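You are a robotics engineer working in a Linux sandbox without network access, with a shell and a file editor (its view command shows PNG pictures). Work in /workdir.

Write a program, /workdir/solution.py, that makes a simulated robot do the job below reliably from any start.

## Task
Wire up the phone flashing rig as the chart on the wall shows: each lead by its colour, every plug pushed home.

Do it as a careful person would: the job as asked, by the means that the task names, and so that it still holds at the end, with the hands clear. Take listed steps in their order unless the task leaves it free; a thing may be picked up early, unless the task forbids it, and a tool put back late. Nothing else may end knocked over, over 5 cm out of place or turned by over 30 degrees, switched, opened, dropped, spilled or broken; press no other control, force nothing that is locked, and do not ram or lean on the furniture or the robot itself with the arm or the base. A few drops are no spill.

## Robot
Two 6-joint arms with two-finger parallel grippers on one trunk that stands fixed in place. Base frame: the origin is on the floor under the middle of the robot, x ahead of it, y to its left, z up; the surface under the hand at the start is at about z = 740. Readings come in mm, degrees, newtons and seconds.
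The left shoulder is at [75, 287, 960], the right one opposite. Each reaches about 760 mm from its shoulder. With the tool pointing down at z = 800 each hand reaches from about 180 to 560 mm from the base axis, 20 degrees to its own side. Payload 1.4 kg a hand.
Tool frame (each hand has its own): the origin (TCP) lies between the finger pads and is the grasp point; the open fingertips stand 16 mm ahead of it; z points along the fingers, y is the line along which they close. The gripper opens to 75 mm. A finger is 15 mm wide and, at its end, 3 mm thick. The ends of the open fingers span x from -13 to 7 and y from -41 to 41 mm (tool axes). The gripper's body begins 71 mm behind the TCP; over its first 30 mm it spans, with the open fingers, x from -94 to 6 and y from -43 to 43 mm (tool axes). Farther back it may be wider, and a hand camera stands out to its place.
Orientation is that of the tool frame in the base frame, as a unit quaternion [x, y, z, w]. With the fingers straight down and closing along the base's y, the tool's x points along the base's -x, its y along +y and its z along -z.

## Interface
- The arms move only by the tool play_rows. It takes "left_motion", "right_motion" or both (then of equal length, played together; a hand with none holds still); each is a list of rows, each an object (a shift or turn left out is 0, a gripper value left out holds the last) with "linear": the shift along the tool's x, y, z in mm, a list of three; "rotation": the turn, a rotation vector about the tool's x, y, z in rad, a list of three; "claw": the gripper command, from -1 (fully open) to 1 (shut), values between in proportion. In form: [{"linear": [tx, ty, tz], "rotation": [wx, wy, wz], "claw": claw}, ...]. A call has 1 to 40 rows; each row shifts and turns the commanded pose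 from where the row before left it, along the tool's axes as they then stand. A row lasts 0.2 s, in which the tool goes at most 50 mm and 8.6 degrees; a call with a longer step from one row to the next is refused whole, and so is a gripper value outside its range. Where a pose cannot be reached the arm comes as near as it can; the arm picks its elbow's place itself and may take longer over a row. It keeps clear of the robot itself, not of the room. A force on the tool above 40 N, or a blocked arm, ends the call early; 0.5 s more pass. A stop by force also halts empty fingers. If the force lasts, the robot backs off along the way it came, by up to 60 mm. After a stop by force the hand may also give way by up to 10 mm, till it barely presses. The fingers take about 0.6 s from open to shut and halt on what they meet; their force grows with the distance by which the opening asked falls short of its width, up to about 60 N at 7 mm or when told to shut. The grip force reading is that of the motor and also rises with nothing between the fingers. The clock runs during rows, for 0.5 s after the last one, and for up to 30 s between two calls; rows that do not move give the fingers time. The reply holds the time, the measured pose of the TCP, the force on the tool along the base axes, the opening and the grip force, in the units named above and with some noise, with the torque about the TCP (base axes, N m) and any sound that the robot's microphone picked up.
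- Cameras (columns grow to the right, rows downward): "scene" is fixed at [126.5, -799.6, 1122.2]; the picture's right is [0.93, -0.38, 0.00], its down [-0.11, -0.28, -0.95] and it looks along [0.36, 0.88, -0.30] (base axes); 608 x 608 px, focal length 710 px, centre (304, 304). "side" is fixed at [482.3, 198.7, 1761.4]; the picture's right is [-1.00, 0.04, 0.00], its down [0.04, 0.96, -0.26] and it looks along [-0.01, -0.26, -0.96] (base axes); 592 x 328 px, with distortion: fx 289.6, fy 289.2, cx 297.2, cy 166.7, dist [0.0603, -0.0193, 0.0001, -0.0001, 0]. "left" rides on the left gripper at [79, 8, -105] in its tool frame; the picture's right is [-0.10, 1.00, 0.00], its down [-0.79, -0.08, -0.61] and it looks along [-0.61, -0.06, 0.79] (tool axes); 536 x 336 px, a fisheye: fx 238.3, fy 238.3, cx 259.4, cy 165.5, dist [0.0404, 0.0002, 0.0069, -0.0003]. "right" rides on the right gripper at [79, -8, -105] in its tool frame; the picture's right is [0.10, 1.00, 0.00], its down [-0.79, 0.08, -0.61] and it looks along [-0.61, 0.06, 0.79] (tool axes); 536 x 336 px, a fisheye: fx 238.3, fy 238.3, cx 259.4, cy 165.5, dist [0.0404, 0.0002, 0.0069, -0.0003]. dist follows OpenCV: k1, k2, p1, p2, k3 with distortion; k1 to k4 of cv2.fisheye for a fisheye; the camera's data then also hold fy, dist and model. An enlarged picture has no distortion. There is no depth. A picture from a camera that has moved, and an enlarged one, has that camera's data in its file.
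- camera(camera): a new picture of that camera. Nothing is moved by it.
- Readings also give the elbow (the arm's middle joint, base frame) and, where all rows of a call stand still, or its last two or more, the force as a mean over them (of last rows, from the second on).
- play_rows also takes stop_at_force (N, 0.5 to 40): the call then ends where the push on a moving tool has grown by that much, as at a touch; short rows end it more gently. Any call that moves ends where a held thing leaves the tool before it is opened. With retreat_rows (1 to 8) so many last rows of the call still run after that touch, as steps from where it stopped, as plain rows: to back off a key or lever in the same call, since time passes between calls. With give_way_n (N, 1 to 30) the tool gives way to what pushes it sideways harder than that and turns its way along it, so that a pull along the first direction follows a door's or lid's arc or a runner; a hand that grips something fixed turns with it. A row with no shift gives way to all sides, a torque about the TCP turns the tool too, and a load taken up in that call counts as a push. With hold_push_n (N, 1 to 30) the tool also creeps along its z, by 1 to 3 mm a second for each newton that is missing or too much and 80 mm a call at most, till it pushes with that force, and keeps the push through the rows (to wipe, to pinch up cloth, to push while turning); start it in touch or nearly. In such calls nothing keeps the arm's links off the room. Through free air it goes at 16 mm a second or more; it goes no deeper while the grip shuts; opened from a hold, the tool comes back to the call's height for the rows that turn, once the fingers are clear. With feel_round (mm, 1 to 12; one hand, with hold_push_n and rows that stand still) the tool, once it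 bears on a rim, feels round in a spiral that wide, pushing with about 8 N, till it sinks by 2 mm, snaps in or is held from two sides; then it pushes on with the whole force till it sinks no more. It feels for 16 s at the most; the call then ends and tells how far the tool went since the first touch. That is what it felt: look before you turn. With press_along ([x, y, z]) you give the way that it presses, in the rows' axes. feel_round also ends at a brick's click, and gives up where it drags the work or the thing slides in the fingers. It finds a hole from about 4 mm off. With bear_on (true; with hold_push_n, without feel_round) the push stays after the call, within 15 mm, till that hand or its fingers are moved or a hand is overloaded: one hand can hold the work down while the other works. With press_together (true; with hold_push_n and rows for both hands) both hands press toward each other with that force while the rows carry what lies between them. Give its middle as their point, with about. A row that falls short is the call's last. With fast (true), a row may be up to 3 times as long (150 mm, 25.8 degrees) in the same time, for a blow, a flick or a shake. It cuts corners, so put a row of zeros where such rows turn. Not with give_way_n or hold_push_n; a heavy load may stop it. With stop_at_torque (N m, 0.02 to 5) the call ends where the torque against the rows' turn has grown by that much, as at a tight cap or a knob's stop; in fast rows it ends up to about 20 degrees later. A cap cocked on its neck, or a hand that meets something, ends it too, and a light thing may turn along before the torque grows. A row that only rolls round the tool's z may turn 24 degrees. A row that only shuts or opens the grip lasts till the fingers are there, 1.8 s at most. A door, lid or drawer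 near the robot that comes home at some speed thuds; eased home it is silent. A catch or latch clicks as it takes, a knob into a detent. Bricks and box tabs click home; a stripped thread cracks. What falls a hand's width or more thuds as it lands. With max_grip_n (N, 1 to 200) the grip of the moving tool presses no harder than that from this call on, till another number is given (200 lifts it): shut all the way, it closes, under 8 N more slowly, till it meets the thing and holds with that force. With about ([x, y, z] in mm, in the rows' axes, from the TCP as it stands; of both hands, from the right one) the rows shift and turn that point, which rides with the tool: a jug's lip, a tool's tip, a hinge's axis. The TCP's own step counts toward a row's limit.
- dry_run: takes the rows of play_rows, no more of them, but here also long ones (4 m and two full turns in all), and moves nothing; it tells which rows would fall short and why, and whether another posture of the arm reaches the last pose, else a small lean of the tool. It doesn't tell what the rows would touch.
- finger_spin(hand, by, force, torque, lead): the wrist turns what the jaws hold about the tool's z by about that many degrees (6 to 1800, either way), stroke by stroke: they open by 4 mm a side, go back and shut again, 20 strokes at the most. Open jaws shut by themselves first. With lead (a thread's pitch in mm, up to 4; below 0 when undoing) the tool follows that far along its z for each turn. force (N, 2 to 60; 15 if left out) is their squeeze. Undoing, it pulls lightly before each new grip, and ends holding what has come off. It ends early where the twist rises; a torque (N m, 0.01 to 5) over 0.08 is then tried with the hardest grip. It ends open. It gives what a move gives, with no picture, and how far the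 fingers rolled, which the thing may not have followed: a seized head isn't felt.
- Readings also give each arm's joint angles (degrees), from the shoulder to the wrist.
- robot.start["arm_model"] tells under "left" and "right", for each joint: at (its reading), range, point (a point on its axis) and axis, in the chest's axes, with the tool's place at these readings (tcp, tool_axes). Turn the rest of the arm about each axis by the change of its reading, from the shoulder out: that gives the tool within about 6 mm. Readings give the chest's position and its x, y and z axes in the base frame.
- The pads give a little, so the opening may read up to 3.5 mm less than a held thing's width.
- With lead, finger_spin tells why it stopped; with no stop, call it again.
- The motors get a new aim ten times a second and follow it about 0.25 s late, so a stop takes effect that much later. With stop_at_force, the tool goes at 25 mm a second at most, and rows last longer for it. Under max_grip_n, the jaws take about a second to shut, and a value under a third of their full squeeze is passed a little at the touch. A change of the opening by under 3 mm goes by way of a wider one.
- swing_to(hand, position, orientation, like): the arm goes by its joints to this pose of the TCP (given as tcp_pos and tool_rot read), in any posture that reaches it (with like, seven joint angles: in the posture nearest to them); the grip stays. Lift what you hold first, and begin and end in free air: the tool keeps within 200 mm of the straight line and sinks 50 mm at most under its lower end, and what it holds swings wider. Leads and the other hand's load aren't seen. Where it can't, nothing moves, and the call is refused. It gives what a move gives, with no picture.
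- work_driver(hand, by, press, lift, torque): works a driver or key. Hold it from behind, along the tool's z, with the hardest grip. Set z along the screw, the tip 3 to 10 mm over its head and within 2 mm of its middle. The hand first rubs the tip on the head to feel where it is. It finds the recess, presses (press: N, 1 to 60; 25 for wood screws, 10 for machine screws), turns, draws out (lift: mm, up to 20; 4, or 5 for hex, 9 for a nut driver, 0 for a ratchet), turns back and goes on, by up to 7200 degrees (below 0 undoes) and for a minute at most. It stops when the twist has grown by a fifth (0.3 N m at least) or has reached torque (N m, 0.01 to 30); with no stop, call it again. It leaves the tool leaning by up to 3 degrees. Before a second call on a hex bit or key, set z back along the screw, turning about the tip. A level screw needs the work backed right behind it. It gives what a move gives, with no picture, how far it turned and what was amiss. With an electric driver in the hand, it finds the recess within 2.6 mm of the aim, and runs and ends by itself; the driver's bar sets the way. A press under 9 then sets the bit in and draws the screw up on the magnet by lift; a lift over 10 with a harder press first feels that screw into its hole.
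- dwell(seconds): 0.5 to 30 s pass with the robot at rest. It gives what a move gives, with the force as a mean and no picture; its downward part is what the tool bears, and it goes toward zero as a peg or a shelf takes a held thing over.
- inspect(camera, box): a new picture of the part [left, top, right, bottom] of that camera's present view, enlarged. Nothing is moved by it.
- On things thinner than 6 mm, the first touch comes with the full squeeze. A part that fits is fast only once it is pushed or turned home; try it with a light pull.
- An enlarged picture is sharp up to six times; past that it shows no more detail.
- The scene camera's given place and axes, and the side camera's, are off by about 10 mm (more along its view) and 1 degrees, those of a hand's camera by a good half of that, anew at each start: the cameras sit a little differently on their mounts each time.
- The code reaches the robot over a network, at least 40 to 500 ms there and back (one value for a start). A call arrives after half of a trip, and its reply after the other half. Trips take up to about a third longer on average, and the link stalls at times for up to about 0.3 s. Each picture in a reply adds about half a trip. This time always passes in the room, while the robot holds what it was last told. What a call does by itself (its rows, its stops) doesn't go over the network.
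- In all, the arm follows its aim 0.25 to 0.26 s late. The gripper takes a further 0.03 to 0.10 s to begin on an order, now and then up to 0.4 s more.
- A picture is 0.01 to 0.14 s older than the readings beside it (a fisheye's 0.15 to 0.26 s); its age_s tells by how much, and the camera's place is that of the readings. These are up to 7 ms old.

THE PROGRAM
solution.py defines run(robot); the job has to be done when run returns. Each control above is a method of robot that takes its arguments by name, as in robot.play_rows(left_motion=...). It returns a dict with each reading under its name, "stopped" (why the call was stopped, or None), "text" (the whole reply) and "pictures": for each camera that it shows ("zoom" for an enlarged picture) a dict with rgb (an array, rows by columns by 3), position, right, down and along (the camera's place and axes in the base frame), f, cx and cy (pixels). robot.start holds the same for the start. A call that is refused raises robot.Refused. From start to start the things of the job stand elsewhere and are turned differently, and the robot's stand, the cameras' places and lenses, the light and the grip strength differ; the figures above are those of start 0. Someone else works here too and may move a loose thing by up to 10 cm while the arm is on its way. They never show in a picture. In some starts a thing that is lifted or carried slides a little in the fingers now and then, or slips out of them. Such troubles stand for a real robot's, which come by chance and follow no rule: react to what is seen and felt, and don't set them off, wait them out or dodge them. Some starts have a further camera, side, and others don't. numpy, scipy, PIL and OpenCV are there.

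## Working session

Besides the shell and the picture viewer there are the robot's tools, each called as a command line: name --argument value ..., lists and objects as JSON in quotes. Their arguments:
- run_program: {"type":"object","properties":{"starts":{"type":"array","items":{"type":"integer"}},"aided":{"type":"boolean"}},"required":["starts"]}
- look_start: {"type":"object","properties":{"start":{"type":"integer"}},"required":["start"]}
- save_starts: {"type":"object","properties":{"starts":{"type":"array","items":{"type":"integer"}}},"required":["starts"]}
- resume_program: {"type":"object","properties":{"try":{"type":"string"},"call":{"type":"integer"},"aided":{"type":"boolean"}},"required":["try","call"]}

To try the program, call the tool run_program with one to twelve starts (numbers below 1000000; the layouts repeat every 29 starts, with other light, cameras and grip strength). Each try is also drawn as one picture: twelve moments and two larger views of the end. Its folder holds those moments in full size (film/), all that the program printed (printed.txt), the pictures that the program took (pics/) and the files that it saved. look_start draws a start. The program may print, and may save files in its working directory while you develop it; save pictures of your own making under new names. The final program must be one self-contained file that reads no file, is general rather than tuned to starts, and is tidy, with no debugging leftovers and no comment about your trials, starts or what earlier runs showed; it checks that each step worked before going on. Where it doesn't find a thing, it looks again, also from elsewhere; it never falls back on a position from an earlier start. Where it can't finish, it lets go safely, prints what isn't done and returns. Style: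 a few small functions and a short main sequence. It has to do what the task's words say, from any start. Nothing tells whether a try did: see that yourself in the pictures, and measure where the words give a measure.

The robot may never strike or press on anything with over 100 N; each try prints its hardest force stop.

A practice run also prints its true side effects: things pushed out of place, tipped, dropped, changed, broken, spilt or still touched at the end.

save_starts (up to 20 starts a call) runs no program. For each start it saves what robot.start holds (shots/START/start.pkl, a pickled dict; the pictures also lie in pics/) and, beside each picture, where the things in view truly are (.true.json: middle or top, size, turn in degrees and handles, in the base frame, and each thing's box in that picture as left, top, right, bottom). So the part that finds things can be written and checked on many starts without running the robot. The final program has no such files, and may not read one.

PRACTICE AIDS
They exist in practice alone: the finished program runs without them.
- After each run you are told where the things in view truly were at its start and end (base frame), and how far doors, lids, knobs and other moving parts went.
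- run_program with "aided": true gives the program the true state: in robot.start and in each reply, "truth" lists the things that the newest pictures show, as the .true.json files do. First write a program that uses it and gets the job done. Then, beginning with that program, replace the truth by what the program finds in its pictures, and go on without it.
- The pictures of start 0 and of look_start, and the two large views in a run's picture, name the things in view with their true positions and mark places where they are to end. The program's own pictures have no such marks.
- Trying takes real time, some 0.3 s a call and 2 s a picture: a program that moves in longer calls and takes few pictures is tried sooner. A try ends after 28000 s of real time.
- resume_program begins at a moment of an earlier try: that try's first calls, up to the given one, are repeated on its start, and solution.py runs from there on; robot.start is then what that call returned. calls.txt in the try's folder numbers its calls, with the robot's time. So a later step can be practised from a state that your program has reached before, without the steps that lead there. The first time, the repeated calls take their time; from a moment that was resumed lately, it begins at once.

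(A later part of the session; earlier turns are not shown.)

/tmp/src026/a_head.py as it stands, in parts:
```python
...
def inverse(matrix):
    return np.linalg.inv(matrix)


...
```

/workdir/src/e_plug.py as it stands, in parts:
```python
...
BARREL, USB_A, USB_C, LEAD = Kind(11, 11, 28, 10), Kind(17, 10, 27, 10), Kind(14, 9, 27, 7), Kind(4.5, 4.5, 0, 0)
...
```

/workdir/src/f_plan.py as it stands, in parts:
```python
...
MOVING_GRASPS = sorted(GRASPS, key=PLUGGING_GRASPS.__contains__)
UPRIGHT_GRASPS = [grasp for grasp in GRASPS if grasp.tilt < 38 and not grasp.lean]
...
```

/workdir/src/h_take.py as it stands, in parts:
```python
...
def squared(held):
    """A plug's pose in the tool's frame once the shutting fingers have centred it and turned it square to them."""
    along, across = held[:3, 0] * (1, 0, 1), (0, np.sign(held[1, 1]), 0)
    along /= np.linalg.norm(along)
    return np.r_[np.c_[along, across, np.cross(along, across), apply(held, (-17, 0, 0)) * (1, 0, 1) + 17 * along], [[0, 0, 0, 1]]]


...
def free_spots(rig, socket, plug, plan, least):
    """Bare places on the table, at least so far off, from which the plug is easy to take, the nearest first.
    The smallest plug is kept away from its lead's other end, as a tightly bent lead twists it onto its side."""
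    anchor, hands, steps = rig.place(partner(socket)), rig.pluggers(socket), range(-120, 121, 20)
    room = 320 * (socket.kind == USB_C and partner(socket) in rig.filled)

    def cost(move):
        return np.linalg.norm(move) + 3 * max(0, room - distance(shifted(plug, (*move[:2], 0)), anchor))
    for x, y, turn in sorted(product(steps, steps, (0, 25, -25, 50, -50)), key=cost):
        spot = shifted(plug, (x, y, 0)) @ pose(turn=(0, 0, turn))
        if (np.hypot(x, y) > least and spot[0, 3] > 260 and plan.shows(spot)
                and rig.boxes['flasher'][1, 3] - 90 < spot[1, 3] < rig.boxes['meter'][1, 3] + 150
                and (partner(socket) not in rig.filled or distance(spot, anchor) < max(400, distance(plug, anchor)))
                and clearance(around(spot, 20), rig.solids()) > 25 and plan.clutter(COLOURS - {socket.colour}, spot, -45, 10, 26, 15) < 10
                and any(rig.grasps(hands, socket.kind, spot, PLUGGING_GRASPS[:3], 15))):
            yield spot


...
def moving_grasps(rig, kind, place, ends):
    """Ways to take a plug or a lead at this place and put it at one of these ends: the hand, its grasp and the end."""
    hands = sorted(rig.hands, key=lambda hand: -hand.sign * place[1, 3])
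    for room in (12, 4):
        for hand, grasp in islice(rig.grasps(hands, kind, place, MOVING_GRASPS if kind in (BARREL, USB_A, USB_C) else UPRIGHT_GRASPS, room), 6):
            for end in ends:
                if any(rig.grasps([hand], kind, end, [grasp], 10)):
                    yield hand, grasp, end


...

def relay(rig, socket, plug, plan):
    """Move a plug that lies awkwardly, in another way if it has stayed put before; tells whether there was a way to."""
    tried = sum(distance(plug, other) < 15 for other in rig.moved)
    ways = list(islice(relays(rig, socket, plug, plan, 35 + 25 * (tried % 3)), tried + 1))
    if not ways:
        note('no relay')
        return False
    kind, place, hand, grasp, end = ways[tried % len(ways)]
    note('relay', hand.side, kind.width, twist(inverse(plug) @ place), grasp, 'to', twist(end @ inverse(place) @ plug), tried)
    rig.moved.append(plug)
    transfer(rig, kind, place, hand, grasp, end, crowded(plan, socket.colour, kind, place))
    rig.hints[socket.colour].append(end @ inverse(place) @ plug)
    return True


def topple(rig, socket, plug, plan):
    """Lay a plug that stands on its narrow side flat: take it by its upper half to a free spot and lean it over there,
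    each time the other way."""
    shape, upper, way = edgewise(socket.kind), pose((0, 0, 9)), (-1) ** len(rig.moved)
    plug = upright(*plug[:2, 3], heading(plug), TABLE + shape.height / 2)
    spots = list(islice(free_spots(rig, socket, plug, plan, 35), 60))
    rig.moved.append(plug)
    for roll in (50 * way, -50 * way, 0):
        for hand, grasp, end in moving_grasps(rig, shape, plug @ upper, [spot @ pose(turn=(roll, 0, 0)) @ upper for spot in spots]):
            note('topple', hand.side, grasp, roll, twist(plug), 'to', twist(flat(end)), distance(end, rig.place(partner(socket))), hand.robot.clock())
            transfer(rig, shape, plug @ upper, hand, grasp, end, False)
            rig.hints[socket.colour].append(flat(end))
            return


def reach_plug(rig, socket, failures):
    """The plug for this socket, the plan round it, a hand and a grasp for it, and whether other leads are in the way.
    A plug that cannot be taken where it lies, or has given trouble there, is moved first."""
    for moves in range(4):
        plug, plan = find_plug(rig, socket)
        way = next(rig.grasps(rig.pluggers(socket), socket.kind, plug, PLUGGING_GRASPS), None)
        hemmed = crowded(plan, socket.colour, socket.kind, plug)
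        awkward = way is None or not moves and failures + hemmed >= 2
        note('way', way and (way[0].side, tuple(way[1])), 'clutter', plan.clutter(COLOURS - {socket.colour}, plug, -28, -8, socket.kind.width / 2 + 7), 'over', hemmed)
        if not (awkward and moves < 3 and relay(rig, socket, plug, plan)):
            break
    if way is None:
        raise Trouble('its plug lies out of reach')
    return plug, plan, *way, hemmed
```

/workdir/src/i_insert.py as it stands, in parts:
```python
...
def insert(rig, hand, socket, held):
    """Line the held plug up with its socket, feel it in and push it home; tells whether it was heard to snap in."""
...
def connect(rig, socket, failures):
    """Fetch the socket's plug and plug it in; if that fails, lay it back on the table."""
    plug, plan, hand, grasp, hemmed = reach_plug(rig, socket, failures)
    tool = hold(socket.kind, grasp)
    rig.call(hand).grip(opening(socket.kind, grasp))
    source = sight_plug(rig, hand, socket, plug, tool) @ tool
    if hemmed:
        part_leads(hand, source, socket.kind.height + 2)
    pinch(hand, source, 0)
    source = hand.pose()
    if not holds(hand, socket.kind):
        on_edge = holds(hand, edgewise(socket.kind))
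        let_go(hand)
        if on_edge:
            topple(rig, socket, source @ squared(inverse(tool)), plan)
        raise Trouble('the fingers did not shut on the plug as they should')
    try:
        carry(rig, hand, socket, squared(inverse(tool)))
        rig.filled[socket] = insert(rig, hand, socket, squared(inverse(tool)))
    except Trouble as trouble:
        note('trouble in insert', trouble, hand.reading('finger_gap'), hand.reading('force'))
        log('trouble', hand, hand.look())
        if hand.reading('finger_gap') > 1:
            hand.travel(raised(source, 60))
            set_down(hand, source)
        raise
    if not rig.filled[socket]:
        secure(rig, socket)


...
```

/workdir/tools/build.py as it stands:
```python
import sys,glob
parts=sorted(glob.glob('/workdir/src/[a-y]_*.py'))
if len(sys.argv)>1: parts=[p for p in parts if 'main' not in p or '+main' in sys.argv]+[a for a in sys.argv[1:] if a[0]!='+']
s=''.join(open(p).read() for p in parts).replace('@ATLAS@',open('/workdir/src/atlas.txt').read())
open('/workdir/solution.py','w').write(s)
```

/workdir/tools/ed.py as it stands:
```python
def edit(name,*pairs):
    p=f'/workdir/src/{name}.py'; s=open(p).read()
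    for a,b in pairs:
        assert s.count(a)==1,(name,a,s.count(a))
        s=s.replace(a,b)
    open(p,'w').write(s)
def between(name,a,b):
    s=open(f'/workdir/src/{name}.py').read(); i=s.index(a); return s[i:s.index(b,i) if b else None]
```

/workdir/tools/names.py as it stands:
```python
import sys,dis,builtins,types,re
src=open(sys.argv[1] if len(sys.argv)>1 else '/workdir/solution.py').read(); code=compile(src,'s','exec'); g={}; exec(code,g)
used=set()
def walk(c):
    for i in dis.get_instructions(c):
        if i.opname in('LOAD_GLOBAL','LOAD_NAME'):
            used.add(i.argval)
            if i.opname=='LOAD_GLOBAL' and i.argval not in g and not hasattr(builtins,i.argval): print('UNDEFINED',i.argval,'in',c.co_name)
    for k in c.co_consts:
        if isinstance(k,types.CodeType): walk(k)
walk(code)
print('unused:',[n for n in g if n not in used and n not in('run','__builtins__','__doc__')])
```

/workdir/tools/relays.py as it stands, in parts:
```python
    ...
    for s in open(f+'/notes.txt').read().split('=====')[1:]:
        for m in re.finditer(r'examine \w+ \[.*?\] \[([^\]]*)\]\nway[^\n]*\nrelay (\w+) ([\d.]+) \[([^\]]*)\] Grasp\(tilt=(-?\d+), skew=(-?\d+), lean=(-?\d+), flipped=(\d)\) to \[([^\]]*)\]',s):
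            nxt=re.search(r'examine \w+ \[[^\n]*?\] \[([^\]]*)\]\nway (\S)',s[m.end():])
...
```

run_program --starts '[0,8,20,32,42,13]'

```text
start 0: the program ran to its end; ended at 1084 s after 745 calls; force stops 0; side effects: none; picture: runs/029_start0/film.png
truly, at the start (base frame, mm): red lead middle [422.0, 3.0, 743.0]; red plug middle [410.0, 248.0, 745.0], turned 2.0 degrees; red plug middle [437.0, -243.0, 745.0], turned -179.0 degrees; orange lead middle [330.0, 87.0, 742.0]; orange plug middle [336.0, 334.0, 745.0], turned -1.0 degrees; orange plug middle [328.0, -160.0, 745.0], turned 179.0 degrees; white lead middle [404.0, -100.0, 742.0]; white plug middle [426.0, 145.0, 745.0], turned -9.0 degrees; white plug middle [394.0, -345.0, 744.0], turned 178.0 degrees; green lead middle [304.0, -5.0, 743.0]; green plug middle [338.0, 238.0, 746.0], turned -13.0 degrees; green plug middle [279.0, -251.0, 745.0], turned 174.0 degrees; phone cradle middle [546.0, -128.0, 776.0], turned -86.0 degrees; bench supply middle [559.0, 35.0, 795.0], turned -90.0 degrees; flashing unit middle [550.0, -313.0, 783.0], turned -107.0 degrees; current meter middle [560.0, 186.0, 788.0], turned -86.0 degrees
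truly, at the end (base frame, mm): red lead middle [422.0, 3.0, 743.0]; red plug middle [410.0, 248.0, 745.0], turned 2.0 degrees; red plug middle [437.0, -243.0, 745.0], turned -179.0 degrees; orange lead middle [329.0, 86.0, 742.0]; orange plug middle [335.0, 332.0, 746.0], turned -1.0 degrees; orange plug middle [318.0, -162.0, 745.0], turned 174.0 degrees; white lead middle [404.0, -100.0, 742.0]; white plug middle [426.0, 145.0, 745.0], turned -9.0 degrees; white plug middle [394.0, -345.0, 744.0], turned 178.0 degrees; green lead middle [323.0, -335.0, 768.0]; green plug middle [332.0, -193.0, 746.0], turned 154.0 degrees; green plug middle [468.0, -324.0, 776.0], turned -106.0 degrees; phone cradle middle [546.0, -128.0, 776.0], turned -86.0 degrees; flashing unit middle [550.0, -313.0, 783.0], turned -107.0 degrees; current meter middle [560.0, 186.0, 788.0], turned -86.0 degrees; bench supply middle [559.0, 35.0, 795.0], turned -90.0 degrees

start 8: the program ran to its end; ended at 1102 s after 717 calls; force stops 0; side effects: none; picture: runs/029_start8/film.png
truly, at the start (base frame, mm): red lead middle [458.0, 149.0, 742.0]; red plug middle [472.0, 396.0, 745.0], turned -3.0 degrees; red plug middle [444.0, -97.0, 745.0], turned 177.0 degrees; orange lead middle [377.0, -66.0, 742.0]; orange plug middle [379.0, 181.0, 745.0], turned 0.0 degrees; orange plug middle [379.0, -313.0, 745.0], turned 180.0 degrees; white lead middle [395.0, 34.0, 742.0]; white plug middle [398.0, 281.0, 745.0], turned -1.0 degrees; white plug middle [390.0, -210.0, 744.0], turned 179.0 degrees; green lead middle [286.0, -9.0, 742.0]; green plug middle [240.0, 231.0, 744.0], turned 11.0 degrees; green plug middle [333.0, -252.0, 745.0], turned -169.0 degrees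; phone cradle middle [548.0, -83.0, 776.0], turned -90.0 degrees; flashing unit middle [541.0, -256.0, 783.0], turned -96.0 degrees; bench supply middle [557.0, 90.0, 795.0], turned -91.0 degrees; current meter middle [560.0, 259.0, 788.0], turned -92.0 degrees
truly, at the end (base frame, mm): red lead middle [458.0, 149.0, 742.0]; red plug middle [472.0, 396.0, 745.0], turned -3.0 degrees; red plug middle [444.0, -97.0, 745.0], turned 177.0 degrees; orange lead middle [377.0, -66.0, 742.0]; orange plug middle [379.0, 181.0, 745.0], turned 0.0 degrees; orange plug middle [379.0, -313.0, 745.0], turned 180.0 degrees; white lead middle [395.0, 34.0, 742.0]; white plug middle [398.0, 281.0, 745.0], turned -1.0 degrees; white plug middle [390.0, -210.0, 744.0], turned 179.0 degrees; green lead middle [312.0, -149.0, 751.0]; green plug middle [330.0, 64.0, 744.0], turned -24.0 degrees; green plug middle [463.0, -281.0, 776.0], turned -96.0 degrees; bench supply middle [557.0, 90.0, 795.0], turned -91.0 degrees; flashing unit middle [541.0, -256.0, 782.0], turned -96.0 degrees; phone cradle middle [548.0, -83.0, 776.0], turned -90.0 degrees; current meter middle [560.0, 259.0, 788.0], turned -92.0 degrees
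dev time limit

start 20: the program ran to its end; ended at 1101 s after 737 calls; force stops 1, the hardest at 40 N; side effects: none; picture: runs/029_start20/film.png
truly, at the start (base frame, mm): red lead middle [431.0, 80.0, 742.0]; red plug middle [436.0, 326.0, 745.0], turned -1.0 degrees; red plug middle [435.0, -167.0, 745.0], turned -175.0 degrees; orange lead middle [352.0, -12.0, 742.0]; orange plug middle [405.0, 228.0, 745.0], turned -13.0 degrees; orange plug middle [304.0, -255.0, 745.0], turned 168.0 degrees; white lead middle [422.0, -105.0, 743.0]; white plug middle [414.0, 141.0, 747.0], turned -3.0 degrees; white plug middle [448.0, -348.0, 744.0], turned -173.0 degrees; green lead middle [258.0, -25.0, 742.0]; green plug middle [276.0, 219.0, 744.0], turned -4.0 degrees; green plug middle [239.0, -271.0, 745.0], turned 176.0 degrees; bench supply middle [545.0, 48.0, 795.0], turned -84.0 degrees; phone cradle middle [559.0, -140.0, 776.0], turned -90.0 degrees; flashing unit middle [541.0, -310.0, 783.0], turned -88.0 degrees; current meter middle [555.0, 208.0, 788.0], turned -83.0 degrees
truly, at the end (base frame, mm): red lead middle [431.0, 80.0, 742.0]; red plug middle [436.0, 326.0, 746.0], turned -1.0 degrees; red plug middle [435.0, -167.0, 745.0], turned -175.0 degrees; orange lead middle [316.0, -85.0, 744.0]; orange plug middle [386.0, 146.0, 746.0], turned -23.0 degrees; orange plug middle [359.0, -288.0, 746.0], turned -115.0 degrees; white lead middle [422.0, -105.0, 743.0]; white plug middle [414.0, 141.0, 747.0], turned -3.0 degrees; white plug middle [448.0, -348.0, 744.0], turned -173.0 degrees; green lead middle [298.0, -367.0, 752.0]; green plug middle [313.0, -230.0, 744.0], turned -36.0 degrees; green plug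 middle [467.0, -347.0, 776.0], turned -87.0 degrees; flashing unit middle [541.0, -310.0, 782.0], turned -89.0 degrees; phone cradle middle [559.0, -140.0, 776.0], turned -90.0 degrees; current meter middle [555.0, 208.0, 788.0], turned -83.0 degrees; bench supply middle [545.0, 48.0, 795.0], turned -84.0 degrees
dev time limit

start 32: the program ran to its end; ended at 1100 s after 764 calls; force stops 0; side effects: none; picture: runs/029_start32/film.png
truly, at the start (base frame, mm): red lead middle [447.0, -13.0, 742.0]; red plug middle [458.0, 234.0, 745.0], turned -3.0 degrees; red plug middle [436.0, -259.0, 745.0], turned 177.0 degrees; orange lead middle [358.0, -76.0, 742.0]; orange plug middle [332.0, 169.0, 745.0], turned 6.0 degrees; orange plug middle [384.0, -321.0, 745.0], turned -174.0 degrees; white lead middle [414.0, -191.0, 742.0]; white plug middle [405.0, 56.0, 745.0], turned 2.0 degrees; white plug middle [422.0, -436.0, 744.0], turned -178.0 degrees; green lead middle [354.0, -207.0, 742.0]; green plug middle [317.0, 35.0, 744.0], turned 14.0 degrees; green plug middle [376.0, -453.0, 745.0], turned -176.0 degrees; phone cradle middle [554.0, -179.0, 776.0], turned -86.0 degrees; bench supply middle [547.0, -19.0, 795.0], turned -95.0 degrees; current meter middle [552.0, 148.0, 788.0], turned -79.0 degrees; flashing unit middle [538.0, -339.0, 783.0], turned -100.0 degrees
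truly, at the end (base frame, mm): red lead middle [447.0, -13.0, 742.0]; red plug middle [458.0, 234.0, 745.0], turned -3.0 degrees; red plug middle [436.0, -259.0, 745.0], turned 177.0 degrees; orange lead middle [358.0, -76.0, 742.0]; orange plug middle [332.0, 169.0, 745.0], turned 6.0 degrees; orange plug middle [384.0, -321.0, 745.0], turned -174.0 degrees; white lead middle [414.0, -191.0, 742.0]; white plug middle [405.0, 56.0, 745.0], turned 2.0 degrees; white plug middle [422.0, -436.0, 744.0], turned -178.0 degrees; green lead middle [312.0, -367.0, 769.0]; green plug middle [327.0, -218.0, 745.0], turned 160.0 degrees; green plug middle [458.0, -359.0, 776.0], turned -100.0 degrees; phone cradle middle [554.0, -179.0, 776.0], turned -86.0 degrees; flashing unit middle [538.0, -339.0, 783.0], turned -100.0 degrees; bench supply middle [547.0, -19.0, 795.0], turned -95.0 degrees; current meter middle [552.0, 148.0, 788.0], turned -79.0 degrees
dev time limit

start 42: the program ran to its end; ended at 1015 s after 677 calls; force stops 1, the hardest at 40 N; side effects: none; picture: runs/029_start42/film.png
truly, at the start (base frame, mm): red lead middle [437.0, 159.0, 742.0]; red plug middle [428.0, 405.0, 745.0], turned 2.0 degrees; red plug middle [443.0, -88.0, 745.0], turned -178.0 degrees; orange lead middle [335.0, 177.0, 743.0]; orange plug middle [389.0, 418.0, 745.0], turned -12.0 degrees; orange plug middle [286.0, -64.0, 745.0], turned 168.0 degrees; white lead middle [422.0, 88.0, 742.0]; white plug middle [419.0, 335.0, 745.0], turned -1.0 degrees; white plug middle [426.0, -157.0, 744.0], turned -179.0 degrees; green lead middle [310.0, 106.0, 742.0]; green plug middle [323.0, 351.0, 744.0], turned -3.0 degrees; green plug middle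 [297.0, -140.0, 745.0], turned 177.0 degrees; bench supply middle [536.0, 183.0, 795.0], turned -93.0 degrees; current meter middle [569.0, 355.0, 788.0], turned -90.0 degrees; phone cradle middle [550.0, 19.0, 776.0], turned -82.0 degrees; flashing unit middle [554.0, -148.0, 783.0], turned -84.0 degrees
truly, at the end (base frame, mm): red lead middle [437.0, 159.0, 742.0]; red plug middle [428.0, 405.0, 745.0], turned 2.0 degrees; red plug middle [443.0, -88.0, 745.0], turned -178.0 degrees; orange lead middle [358.0, 110.0, 744.0]; orange plug middle [393.0, 352.0, 746.0], turned 176.0 degrees; orange plug middle [271.0, -117.0, 746.0], turned -29.0 degrees; white lead middle [422.0, 88.0, 742.0]; white plug middle [419.0, 335.0, 745.0], turned -1.0 degrees; white plug middle [426.0, -157.0, 744.0], turned -179.0 degrees; green lead middle [311.0, -199.0, 750.0]; green plug middle [332.0, -58.0, 744.0], turned -42.0 degrees; green plug middle [483.0, -190.0, 776.0], turned -82.0 degrees; phone cradle middle [550.0, 19.0, 776.0], turned -82.0 degrees; flashing unit middle [554.0, -148.0, 782.0], turned -84.0 degrees; current meter middle [569.0, 355.0, 788.0], turned -90.0 degrees; bench supply middle [536.0, 183.0, 795.0], turned -93.0 degrees

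start 13: the program ran to its end; ended at 960 s after 645 calls; force stops 0; side effects: none; picture: runs/029_start13/film.png
truly, at the start (base frame, mm): red lead middle [437.0, 159.0, 742.0]; red plug middle [428.0, 405.0, 745.0], turned 2.0 degrees; red plug middle [443.0, -88.0, 745.0], turned -178.0 degrees; orange lead middle [335.0, 177.0, 743.0]; orange plug middle [389.0, 418.0, 745.0], turned -12.0 degrees; orange plug middle [286.0, -64.0, 745.0], turned 168.0 degrees; white lead middle [422.0, 88.0, 742.0]; white plug middle [419.0, 335.0, 745.0], turned -1.0 degrees; white plug middle [426.0, -157.0, 744.0], turned -179.0 degrees; green lead middle [310.0, 106.0, 742.0]; green plug middle [323.0, 351.0, 744.0], turned -3.0 degrees; green plug middle [297.0, -140.0, 745.0], turned 177.0 degrees; bench supply middle [536.0, 183.0, 795.0], turned -93.0 degrees; current meter middle [569.0, 355.0, 788.0], turned -90.0 degrees; phone cradle middle [550.0, 19.0, 776.0], turned -82.0 degrees; flashing unit middle [554.0, -148.0, 783.0], turned -84.0 degrees
truly, at the end (base frame, mm): red lead middle [437.0, 159.0, 742.0]; red plug middle [428.0, 405.0, 745.0], turned 2.0 degrees; red plug middle [443.0, -88.0, 745.0], turned -178.0 degrees; orange lead middle [346.0, 118.0, 742.0]; orange plug middle [376.0, 361.0, 746.0], turned -4.0 degrees; orange plug middle [273.0, -115.0, 746.0], turned 154.0 degrees; white lead middle [422.0, 88.0, 742.0]; white plug middle [419.0, 335.0, 745.0], turned -1.0 degrees; white plug middle [426.0, -157.0, 744.0], turned -179.0 degrees; green lead middle [313.0, -198.0, 748.0]; green plug middle [345.0, -67.0, 744.0], turned -48.0 degrees; green plug middle [484.0, -189.0, 776.0], turned -84.0 degrees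; flashing unit middle [554.0, -148.0, 782.0], turned -84.0 degrees; phone cradle middle [550.0, 19.0, 776.0], turned -82.0 degrees; current meter middle [569.0, 355.0, 788.0], turned -90.0 degrees; bench supply middle [536.0, 183.0, 795.0], turned -93.0 degrees
```

```bash
cd /workdir && for s in 0 8 20 32 42 13; do echo "#### $s"; grep -E "MAKE|dist|topple|RESULT|TROUBLE|^relay|no make|no relay|STOP|gap" runs/029_start$s/notes.txt | sed -E 's/\[[0-9]+ [a-z]+\] //g; s/Grasp\(tilt=//; s/skew=//; s/lean=//; s/flipped=//; s/real=.*//' | cut -c1-150 | awk '/^gap/{printf "g%s ", $2; next} {print}' | head -42; done
```

```text
#### 0
g16.0 ===== MAKE cradle PHONE t=249.9 
dist 247.35 [ 337.9 -124.4  744.2    0.     0.    86.3]
g12.5 dist 213.74 [ 322.7 -183.5  745.1    0.     0.    75.8]
g12.2 RESULT flat grip 12.2
===== MAKE cradle PHONE t=328.8 
dist 213.79 [ 324.6 -181.5  744.2    0.     0.    75.5]
g12.0 RESULT flat grip 12.0
===== MAKE cradle PHONE t=372.5 
dist 211.79 [ 327.1 -181.8  744.3    0.     0.    74.4]
g12.3 RESULT flat grip 12.3
===== MAKE cradle PHONE t=416.8 
dist 211.91 [ 327.2 -181.5  744.3    0.     0.    74.1]
g12.0 RESULT flat grip 12.0
===== MAKE cradle PHONE t=460.6 
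dist 211.06 [ 328.2 -181.7  744.2    0.     0.    73.2]
g12.2 RESULT flat grip 12.2
===== MAKE cradle PHONE t=504.1 
dist 211.05 [ 329.2 -180.6  744.3    0.     0.    72.3]
g12.4 RESULT flat grip 12.4
===== MAKE cradle PHONE t=546.4 
dist 210.73 [ 330.  -180.3  744.4    0.     0.    71.3]
g12.4 RESULT flat grip 12.4
===== MAKE cradle PHONE t=589.0 
dist 211.03 [ 329.8 -179.9  744.4    0.     0.    69.8]
g11.9 RESULT flat grip 11.9
===== MAKE cradle PHONE t=631.7 
dist 211.89 [ 329.3 -179.2  744.4    0.     0.    69.5]
g12.1 RESULT flat grip 12.1
===== MAKE cradle PHONE t=664.7 
dist 212.39 [ 328.1 -179.7  744.6    0.     0.    69.3]
g12.4 RESULT flat grip 12.4
===== MAKE cradle PHONE t=706.0 
dist 212.67 [ 328.3 -179.2  744.4    0.     0.    68.9]
g12.1 RESULT flat grip 12.1
===== MAKE cradle PHONE t=747.6 
dist 212.73 [ 329.2 -178.2  744.3    0.     0.    68.3]
g12.2 RESULT flat grip 12.2
===== MAKE cradle PHONE t=778.6 
dist 211.12 [ 330.8 -178.8  744.3    0.     0.    68. ]
g12.6 RESULT flat grip 12.6
===== MAKE cradle PHONE t=811.1 
dist 210.52 [ 332.4 -178.1  744.3    0.     0.    67.9]
#### 8
g15.6 ===== MAKE cradle PHONE t=229.4 
dist 283.23 [ 266.3 -105.   744.7    0.     0.   105.7]
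g12.3 dist 228.16 [ 312.9 -135.8  743.5    0.     0.    78.3]
g14.4 dist 213.73 [ 329.9 -136.8  746.7    0.     0.    68.8]
g7.8 topple right 25, 0, 0, 0) 50 [ 332.1 -138.4  747.     0.     0.    69.1] to [278.5 -40.9 752.8   0.    0.   69.1] 315.63 t=324.5 
g8.3 TROUBLE the fingers did not shut on the plug as they should
g8.0 topple right 25, 0, 0, 0) 50 [270.2 -33.7 747.    0.    0.   66.9] to [296.5   3.6 752.8   0.    0.   66.9] 338.47 t=388.1 
g8.4 TROUBLE the fingers did not shut on the plug as they should
relay right 14 [ 0.  0.  0.  0.  0. -0.] 25, 0, 0, 0) to [290.3  44.8 744.3   0.    0.   65.9] 0
g13.9 g12.2 RESULT flat grip 12.2
===== MAKE cradle PHONE t=492.7 
dist 374.48 [292.8  43.8 743.8   0.    0.   66.3]
g12.3 dist 329.68 [310.6   1.7 744.2   0.    0.   64.1]
g12.6 dist 283.92 [327.9 -42.6 743.    0.    0.   52.1]
g14.0 g7.7 topple right 25, 0, 0, 0) 50 [325.8 -91.9 747.    0.    0.   59.4] to [291.8 -35.4 752.8   0.    0.   59.4] 310.89 t=632.8 
g8.0 TROUBLE the fingers did not shut on the plug as they should
g7.9 topple right 25, 0, 0, 0) 50 [279.  -22.  747.    0.    0.   79.8] to [304.6  14.  752.8   0.    0.   54.8] 342.37 t=694.1 
g7.7 TROUBLE the fingers did not shut on the plug as they should
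relay right 14 [ 0. -0.  0.  0.  0.  0.] 25, 0, 0, 0) to [320.5  70.9 743.    0.    0.   57.1] 1
g12.5 g12.3 RESULT flat grip 12.3
===== MAKE cradle PHONE t=798.5 
dist 387.79 [318.   73.7 743.8   0.    0.   59.4]
g12.3 dist 333.13 [326.4  15.8 744.5   0.    0.   62.8]
g12.3 dist 293.47 [319.3 -36.3 747.2   0.    0.   53.8]
g8.2 g7.9 topple right 25, 0, 0, 0) 50 [331.9 -99.2 747.    0.    0.   51. ] to [278.6 -40.9 752.8   0.    0.   76. ] 315.57 t=933.6 
g8.2 TROUBLE the fingers did not shut on the plug as they should
g7.7 topple right 25, 0, 0, 0) 50 [278.5 -34.3 747.    0.    0.   66.6] to [304.8   3.  752.8   0.    0.   66.6] 333.16 t=994.0 
g8.2 TROUBLE the fingers did not shut on the plug as they should
relay right 14 [ 0.  0.  0.  0.  0. -0.] 25, 0, 0, 0) to [331.1  83.7 746.1   0.    0.   65.8] 2
g8.4 g12.1 RESULT flat grip 12.1
===== MAKE cradle PHONE t=1093.3 
#### 20
g16.1 ===== MAKE cradle PHONE t=230.8 
dist 264.94 [ 271.2 -203.8  744.3    0.     0.   104.4]
g12.6 dist 222.19 [ 309.8 -222.8  746.6    0.     0.    72.7]
g18.4 TROUBLE the fingers did not shut on the plug as they should
relay right 14 [ 0. -0.  0.  0.  0. -0.] 25, 0, 0, 0) to [ 264.7 -119.8  746.7    0.     0.    97.2] 0
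g17.8 STOP 220 stopped in row 1 (right hand): the force on the tool passed its limit at 40 N (the readings are from after the
g12.8 RESULT flat grip 12.8
===== MAKE cradle PHONE t=393.7 
dist 328.15 [ 270.4 -103.8  746.8    0.     0.    67.1]
g10.0 dist 279.52 [ 310.6 -133.2  746.6    0.     0.    62.8]
g8.2 dist 215.19 [ 340.2 -195.   746.4    0.     0.    49.5]
g7.9 topple right 25, 0, 0, 0) -50 [ 341.  -195.4  747.     0.     0.    49.6] to [374.4 -73.6 752.8   0.    0.   74.6] 294.03 t=489.8 
g7.8 TROUBLE the fingers did not shut on the plug as they should
g8.0 topple right 25, 0, 0, 0) 50 [384.5 -74.1 747.    0.    0.   60.6] to [350.5   2.5 752.8   0.    0.   60.6] 373.05 t=552.8 
g8.1 TROUBLE the fingers did not shut on the plug as they should
relay right 14 [ 0.  0.  0.  0.  0. -0.] 25, 0, 0, 0) to [310.7 -37.  743.8   0.    0.   63.3] 0
g12.5 g12.2 RESULT flat grip 12.2
===== MAKE cradle PHONE t=663.9 
dist 356.55 [316.6 -33.9 743.8   0.    0.   60.7]
g12.5 dist 301.7 [329.  -91.2 743.7   0.    0.   61.7]
g13.1 dist 258.06 [ 314.8 -158.9  747.1    0.     0.    54.3]
g8.3 g7.8 topple right 25, 0, 0, 0) 50 [ 335.8 -201.6  747.     0.     0.    57.5] to [361.6 -85.3 752.8   0.    0.   57.5] 289.19 t=785.0 
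g7.9 TROUBLE the fingers did not shut on the plug as they should
g7.7 topple right 25, 0, 0, 0) -50 [354.8 -79.3 747.    0.    0.   57.1] to [369.  -35.6 752.8   0.    0.   57.1] 330.96 t=846.5 
g8.0 TROUBLE the fingers did not shut on the plug as they should
relay right 14 [-0.  0.  0.  0.  0.  0.] 25, 0, 0, 0) to [375.8   3.1 746.1   0.    0.   54. ] 0
g8.2 g12.5 RESULT flat grip 12.5
===== MAKE cradle PHONE t=959.0 
dist 357.89 [386.3  -1.3 743.    0.    0.   56.5]
g12.5 dist 298.8 [331.5 -93.  743.5   0.    0.   64.8]
g12.1 dist 242.46 [ 333.8 -163.1  743.6    0.     0.    57.6]
g12.4 g12.3 RESULT flat grip 12.3
===== MAKE cradle PHONE t=1089.9 
dist 207.59 [ 336.  -212.5  743.     0.     0.    54.9]
#### 32
g15.6 ===== MAKE cradle PHONE t=250.6 
dist 260.75 [ 300.  -179.1  744.4    0.     0.    89. ]
g12.6 dist 221.51 [ 325.8 -209.3  743.9    0.     0.    73. ]
g12.1 RESULT flat grip 12.1
===== MAKE cradle PHONE t=345.5 
dist 222.5 [ 324.9 -208.7  744.     0.     0.    72.9]
g12.5 RESULT flat grip 12.5
===== MAKE cradle PHONE t=392.5 
dist 222.58 [ 324.7 -208.8  744.     0.     0.    72.4]
g12.1 RESULT flat grip 12.1
===== MAKE cradle PHONE t=434.9 
dist 222.71 [ 324.5 -208.8  744.1    0.     0.    72.3]
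g12.4 RESULT flat grip 12.4
===== MAKE cradle PHONE t=476.9 
dist 223.45 [ 324.1 -208.1  744.     0.     0.    72.1]
g12.3 RESULT flat grip 12.3
===== MAKE cradle PHONE t=522.4 
dist 223.33 [ 324.5 -207.9  744.     0.     0.    71.8]
g12.3 RESULT flat grip 12.3
===== MAKE cradle PHONE t=564.6 
dist 223.5 [ 324.3 -207.9  744.     0.     0.    72. ]
g12.5 RESULT flat grip 12.5
===== MAKE cradle PHONE t=609.2 
dist 223.12 [ 325.2 -207.6  743.9    0.     0.    71.7]
g12.2 RESULT flat grip 12.2
===== MAKE cradle PHONE t=653.6 
dist 223.17 [ 325.2 -207.5  743.9    0.     0.    71.6]
g12.4 RESULT flat grip 12.4
===== MAKE cradle PHONE t=700.4 
dist 222.29 [ 326.9 -207.3  744.     0.     0.    71.6]
g12.1 RESULT flat grip 12.1
===== MAKE cradle PHONE t=742.3 
dist 221.0 [ 328.4 -207.7  744.     0.     0.    70.6]
g12.3 RESULT flat grip 12.3
===== MAKE cradle PHONE t=784.4 
dist 220.51 [ 328.9 -207.9  743.9    0.     0.    70.9]
g12.2 RESULT flat grip 12.2
===== MAKE cradle PHONE t=826.0 
dist 220.64 [ 328.9 -207.7  744.     0.     0.    70.8]
g12.6 RESULT flat grip 12.6
===== MAKE cradle PHONE t=868.7 
dist 221.87 [ 327.6 -207.2  743.9    0.     0.    71.3]
#### 42
relay left 17 [ 0.  0.  0.  0.  0. -0.] 25, 0, 0, 0) to [ 332.9 -170.   744.7    0.     0.   -43. ] 0
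g16.0 g16.1 ===== MAKE cradle PHONE t=298.1 
dist 238.48 [359.8   5.7 743.9   0.    0.   63.5]
g12.2 dist 216.02 [322.8 -62.1 743.9   0.    0.   52.1]
g12.1 RESULT flat grip 12.1
===== MAKE cradle PHONE t=387.3 
dist 212.5 [329.5 -59.5 743.    0.    0.   51.4]
g12.2 RESULT flat grip 12.2
===== MAKE cradle PHONE t=419.5 
dist 211.93 [330.9 -58.6 743.    0.    0.   50.5]
STOP 232 stopped in row 2 (right hand): the force on the tool passed its limit at 40 N (the readings are from after the
g12.0 RESULT flat grip 12.0
===== MAKE cradle PHONE t=450.4 
dist 210.51 [333.6 -57.5 743.1   0.    0.   49.7]
g12.2 RESULT flat grip 12.2
===== MAKE cradle PHONE t=485.0 
dist 211.37 [334.  -55.6 743.1   0.    0.   49.6]
g12.0 RESULT flat grip 12.0
===== MAKE cradle PHONE t=513.2 
dist 211.3 [333.8 -55.9 743.2   0.    0.   49. ]
g12.1 RESULT flat grip 12.1
===== MAKE cradle PHONE t=544.0 
dist 211.65 [334.4 -54.6 743.2   0.    0.   49.4]
g12.2 RESULT flat grip 12.2
===== MAKE cradle PHONE t=576.2 
dist 211.01 [336.4 -53.3 743.1   0.    0.   48.8]
g11.9 RESULT flat grip 11.9
===== MAKE cradle PHONE t=609.7 
dist 210.8 [336.8 -53.1 743.    0.    0.   48.7]
g12.0 RESULT flat grip 12.0
===== MAKE cradle PHONE t=642.8 
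dist 210.96 [338.9 -50.4 743.2   0.    0.   48.2]
g12.3 RESULT flat grip 12.3
===== MAKE cradle PHONE t=674.9 
dist 210.7 [339.4 -50.2 743.1   0.    0.   47.7]
g12.2 RESULT flat grip 12.2
===== MAKE cradle PHONE t=705.5 
dist 211.0 [339.6 -49.6 743.1   0.    0.   47.6]
g12.6 RESULT flat grip 12.6
===== MAKE cradle PHONE t=740.4 
dist 212.06 [338.2 -49.5 743.1   0.    0.   48.2]
g12.2 RESULT flat grip 12.2
#### 13
relay left 17 [ 0.  0.  0.  0.  0. -0.] 25, 0, 0, 0) to [ 333.5 -170.6  745.2    0.     0.   -42.9] 0
g15.8 g15.7 ===== MAKE cradle PHONE t=288.5 
dist 267.88 [357.7  39.4 744.    0.    0.   46.8]
g12.4 dist 211.07 [327.7 -63.7 744.3   0.    0.   50.9]
g12.3 RESULT flat grip 12.3
===== MAKE cradle PHONE t=376.9 
dist 207.11 [335.2 -60.9 743.2   0.    0.   49.7]
g12.2 RESULT flat grip 12.2
===== MAKE cradle PHONE t=409.2 
dist 207.26 [335.5 -60.3 743.2   0.    0.   49.3]
g12.2 RESULT flat grip 12.2
===== MAKE cradle PHONE t=440.8 
dist 207.45 [335.7 -59.7 743.2   0.    0.   49.6]
g12.4 RESULT flat grip 12.4
===== MAKE cradle PHONE t=470.6 
dist 206.93 [336.2 -59.9 743.3   0.    0.   49. ]
g12.4 RESULT flat grip 12.4
===== MAKE cradle PHONE t=500.3 
dist 206.7 [336.6 -59.8 743.2   0.    0.   48.8]
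g12.2 RESULT flat grip 12.2
===== MAKE cradle PHONE t=529.3 
dist 204.93 [338.6 -60.2 743.2   0.    0.   48.1]
g12.2 RESULT flat grip 12.2
===== MAKE cradle PHONE t=558.7 
dist 205.24 [339.1 -59.  743.2   0.    0.   48. ]
g12.2 RESULT flat grip 12.2
===== MAKE cradle PHONE t=589.8 
dist 204.5 [339.1 -60.3 743.2   0.    0.   47.4]
g12.3 RESULT flat grip 12.3
===== MAKE cradle PHONE t=622.0 
dist 203.87 [339.9 -60.2 743.2   0.    0.   47.2]
g12.3 RESULT flat grip 12.3
===== MAKE cradle PHONE t=654.0 
dist 203.08 [343.  -57.9 743.2   0.    0.   46.4]
g12.0 RESULT flat grip 12.0
===== MAKE cradle PHONE t=685.0 
dist 203.89 [342.2 -57.5 743.2   0.    0.   46.9]
g12.1 RESULT flat grip 12.1
===== MAKE cradle PHONE t=716.2 
dist 202.98 [343.1 -57.8 743.3   0.    0.   46.1]
g12.0 RESULT flat grip 12.0
===== MAKE cradle PHONE t=746.9 
```

```bash
cd /workdir && python3 - <<'E'
import sys; sys.path.insert(0,'tools')
from ed import *
edit('h_take',(between('h_take','def topple(','def reach_plug'),''),("room = 320 *","room = 370 *"),
("MOVING_GRASPS if kind in (BARREL, USB_A, USB_C) else UPRIGHT_GRASPS","TOWING_GRASPS if kind == LEAD else MOVING_GRASPS"))
edit('f_plan',("UPRIGHT_GRASPS","TOWING_GRASPS"))
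edit('i_insert',("topple(rig, socket, source @ squared(inverse(tool)), plan)","relay(rig, socket, plug, plan)"))
E
python3 tools/build.py && python3 tools/names.py; cat tools/story.py | head -40
```

```text
unused: ['checkpoint', 'restore']
import sys,glob,re,os
for d in sorted(glob.glob(f'/workdir/runs/{sys.argv[1]}_*'),key=lambda d:int(d.split('start')[-1])):
    out=[]; chk=None
    for l in (open(d+'/notes.txt') if os.path.exists(d+'/notes.txt') else []):
        l=re.sub(r'\[(cp)?\d+( \w+)?\] ','',l)
        if '===== check' in l:
            if not chk: out.append('| check@'+l.split(' t=')[1].split('.')[0])
            chk=l.split(' t=')[0].split()[-1]
        elif l.startswith('seat'):
            if float(l.split()[-1])>.6 or float(l.split()[-3])<.6: out.append(f'{chk}:{l.split()[-1]}/{l.split()[-3]}')
        elif '=====' in l: chk=None; out.append('| '+l.split(' t=')[0].split()[-1]+'@'+l.split(' t=')[1].split('.')[0])
        elif l.startswith('TROUBLE'): out.append('!'+l[8:].strip().replace('the ','').replace('fingers did not shut on plug as they should','gap')[:28])
        elif l.startswith('relay'): out.append('relay'+('B' if float(l.split()[2])>5 else 'L'))
        elif l.startswith('no relay'): out.append('norelay')
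        elif l.startswith('felt'): out.append('s' if 'snap' in l else 'SANK' if 'sank' in l else 'F')
        elif l.startswith('press') and 'True' in l: out.append('s'+l.split()[1])
        elif l.startswith('part'): out.append('p')
        elif l.startswith('entered'): out.append('ent('+','.join(l.split()[1:])+')')
        elif l.startswith('reseat'): out.append('reseat')
        elif l.startswith('refound'): out.append('refound')
        elif l.startswith('HEARD') and 'snap' not in l: out.append(l.split(None,2)[2].strip().upper())
        elif l.startswith('STOP') and 'limit' in l: out.append('40N')
    print('##',d.split('start')[-1],' '.join(out),'=>',open(d+'/printed.txt').read().strip().replace('All four leads are plugged in as the chart shows.','OK')[:150])
```

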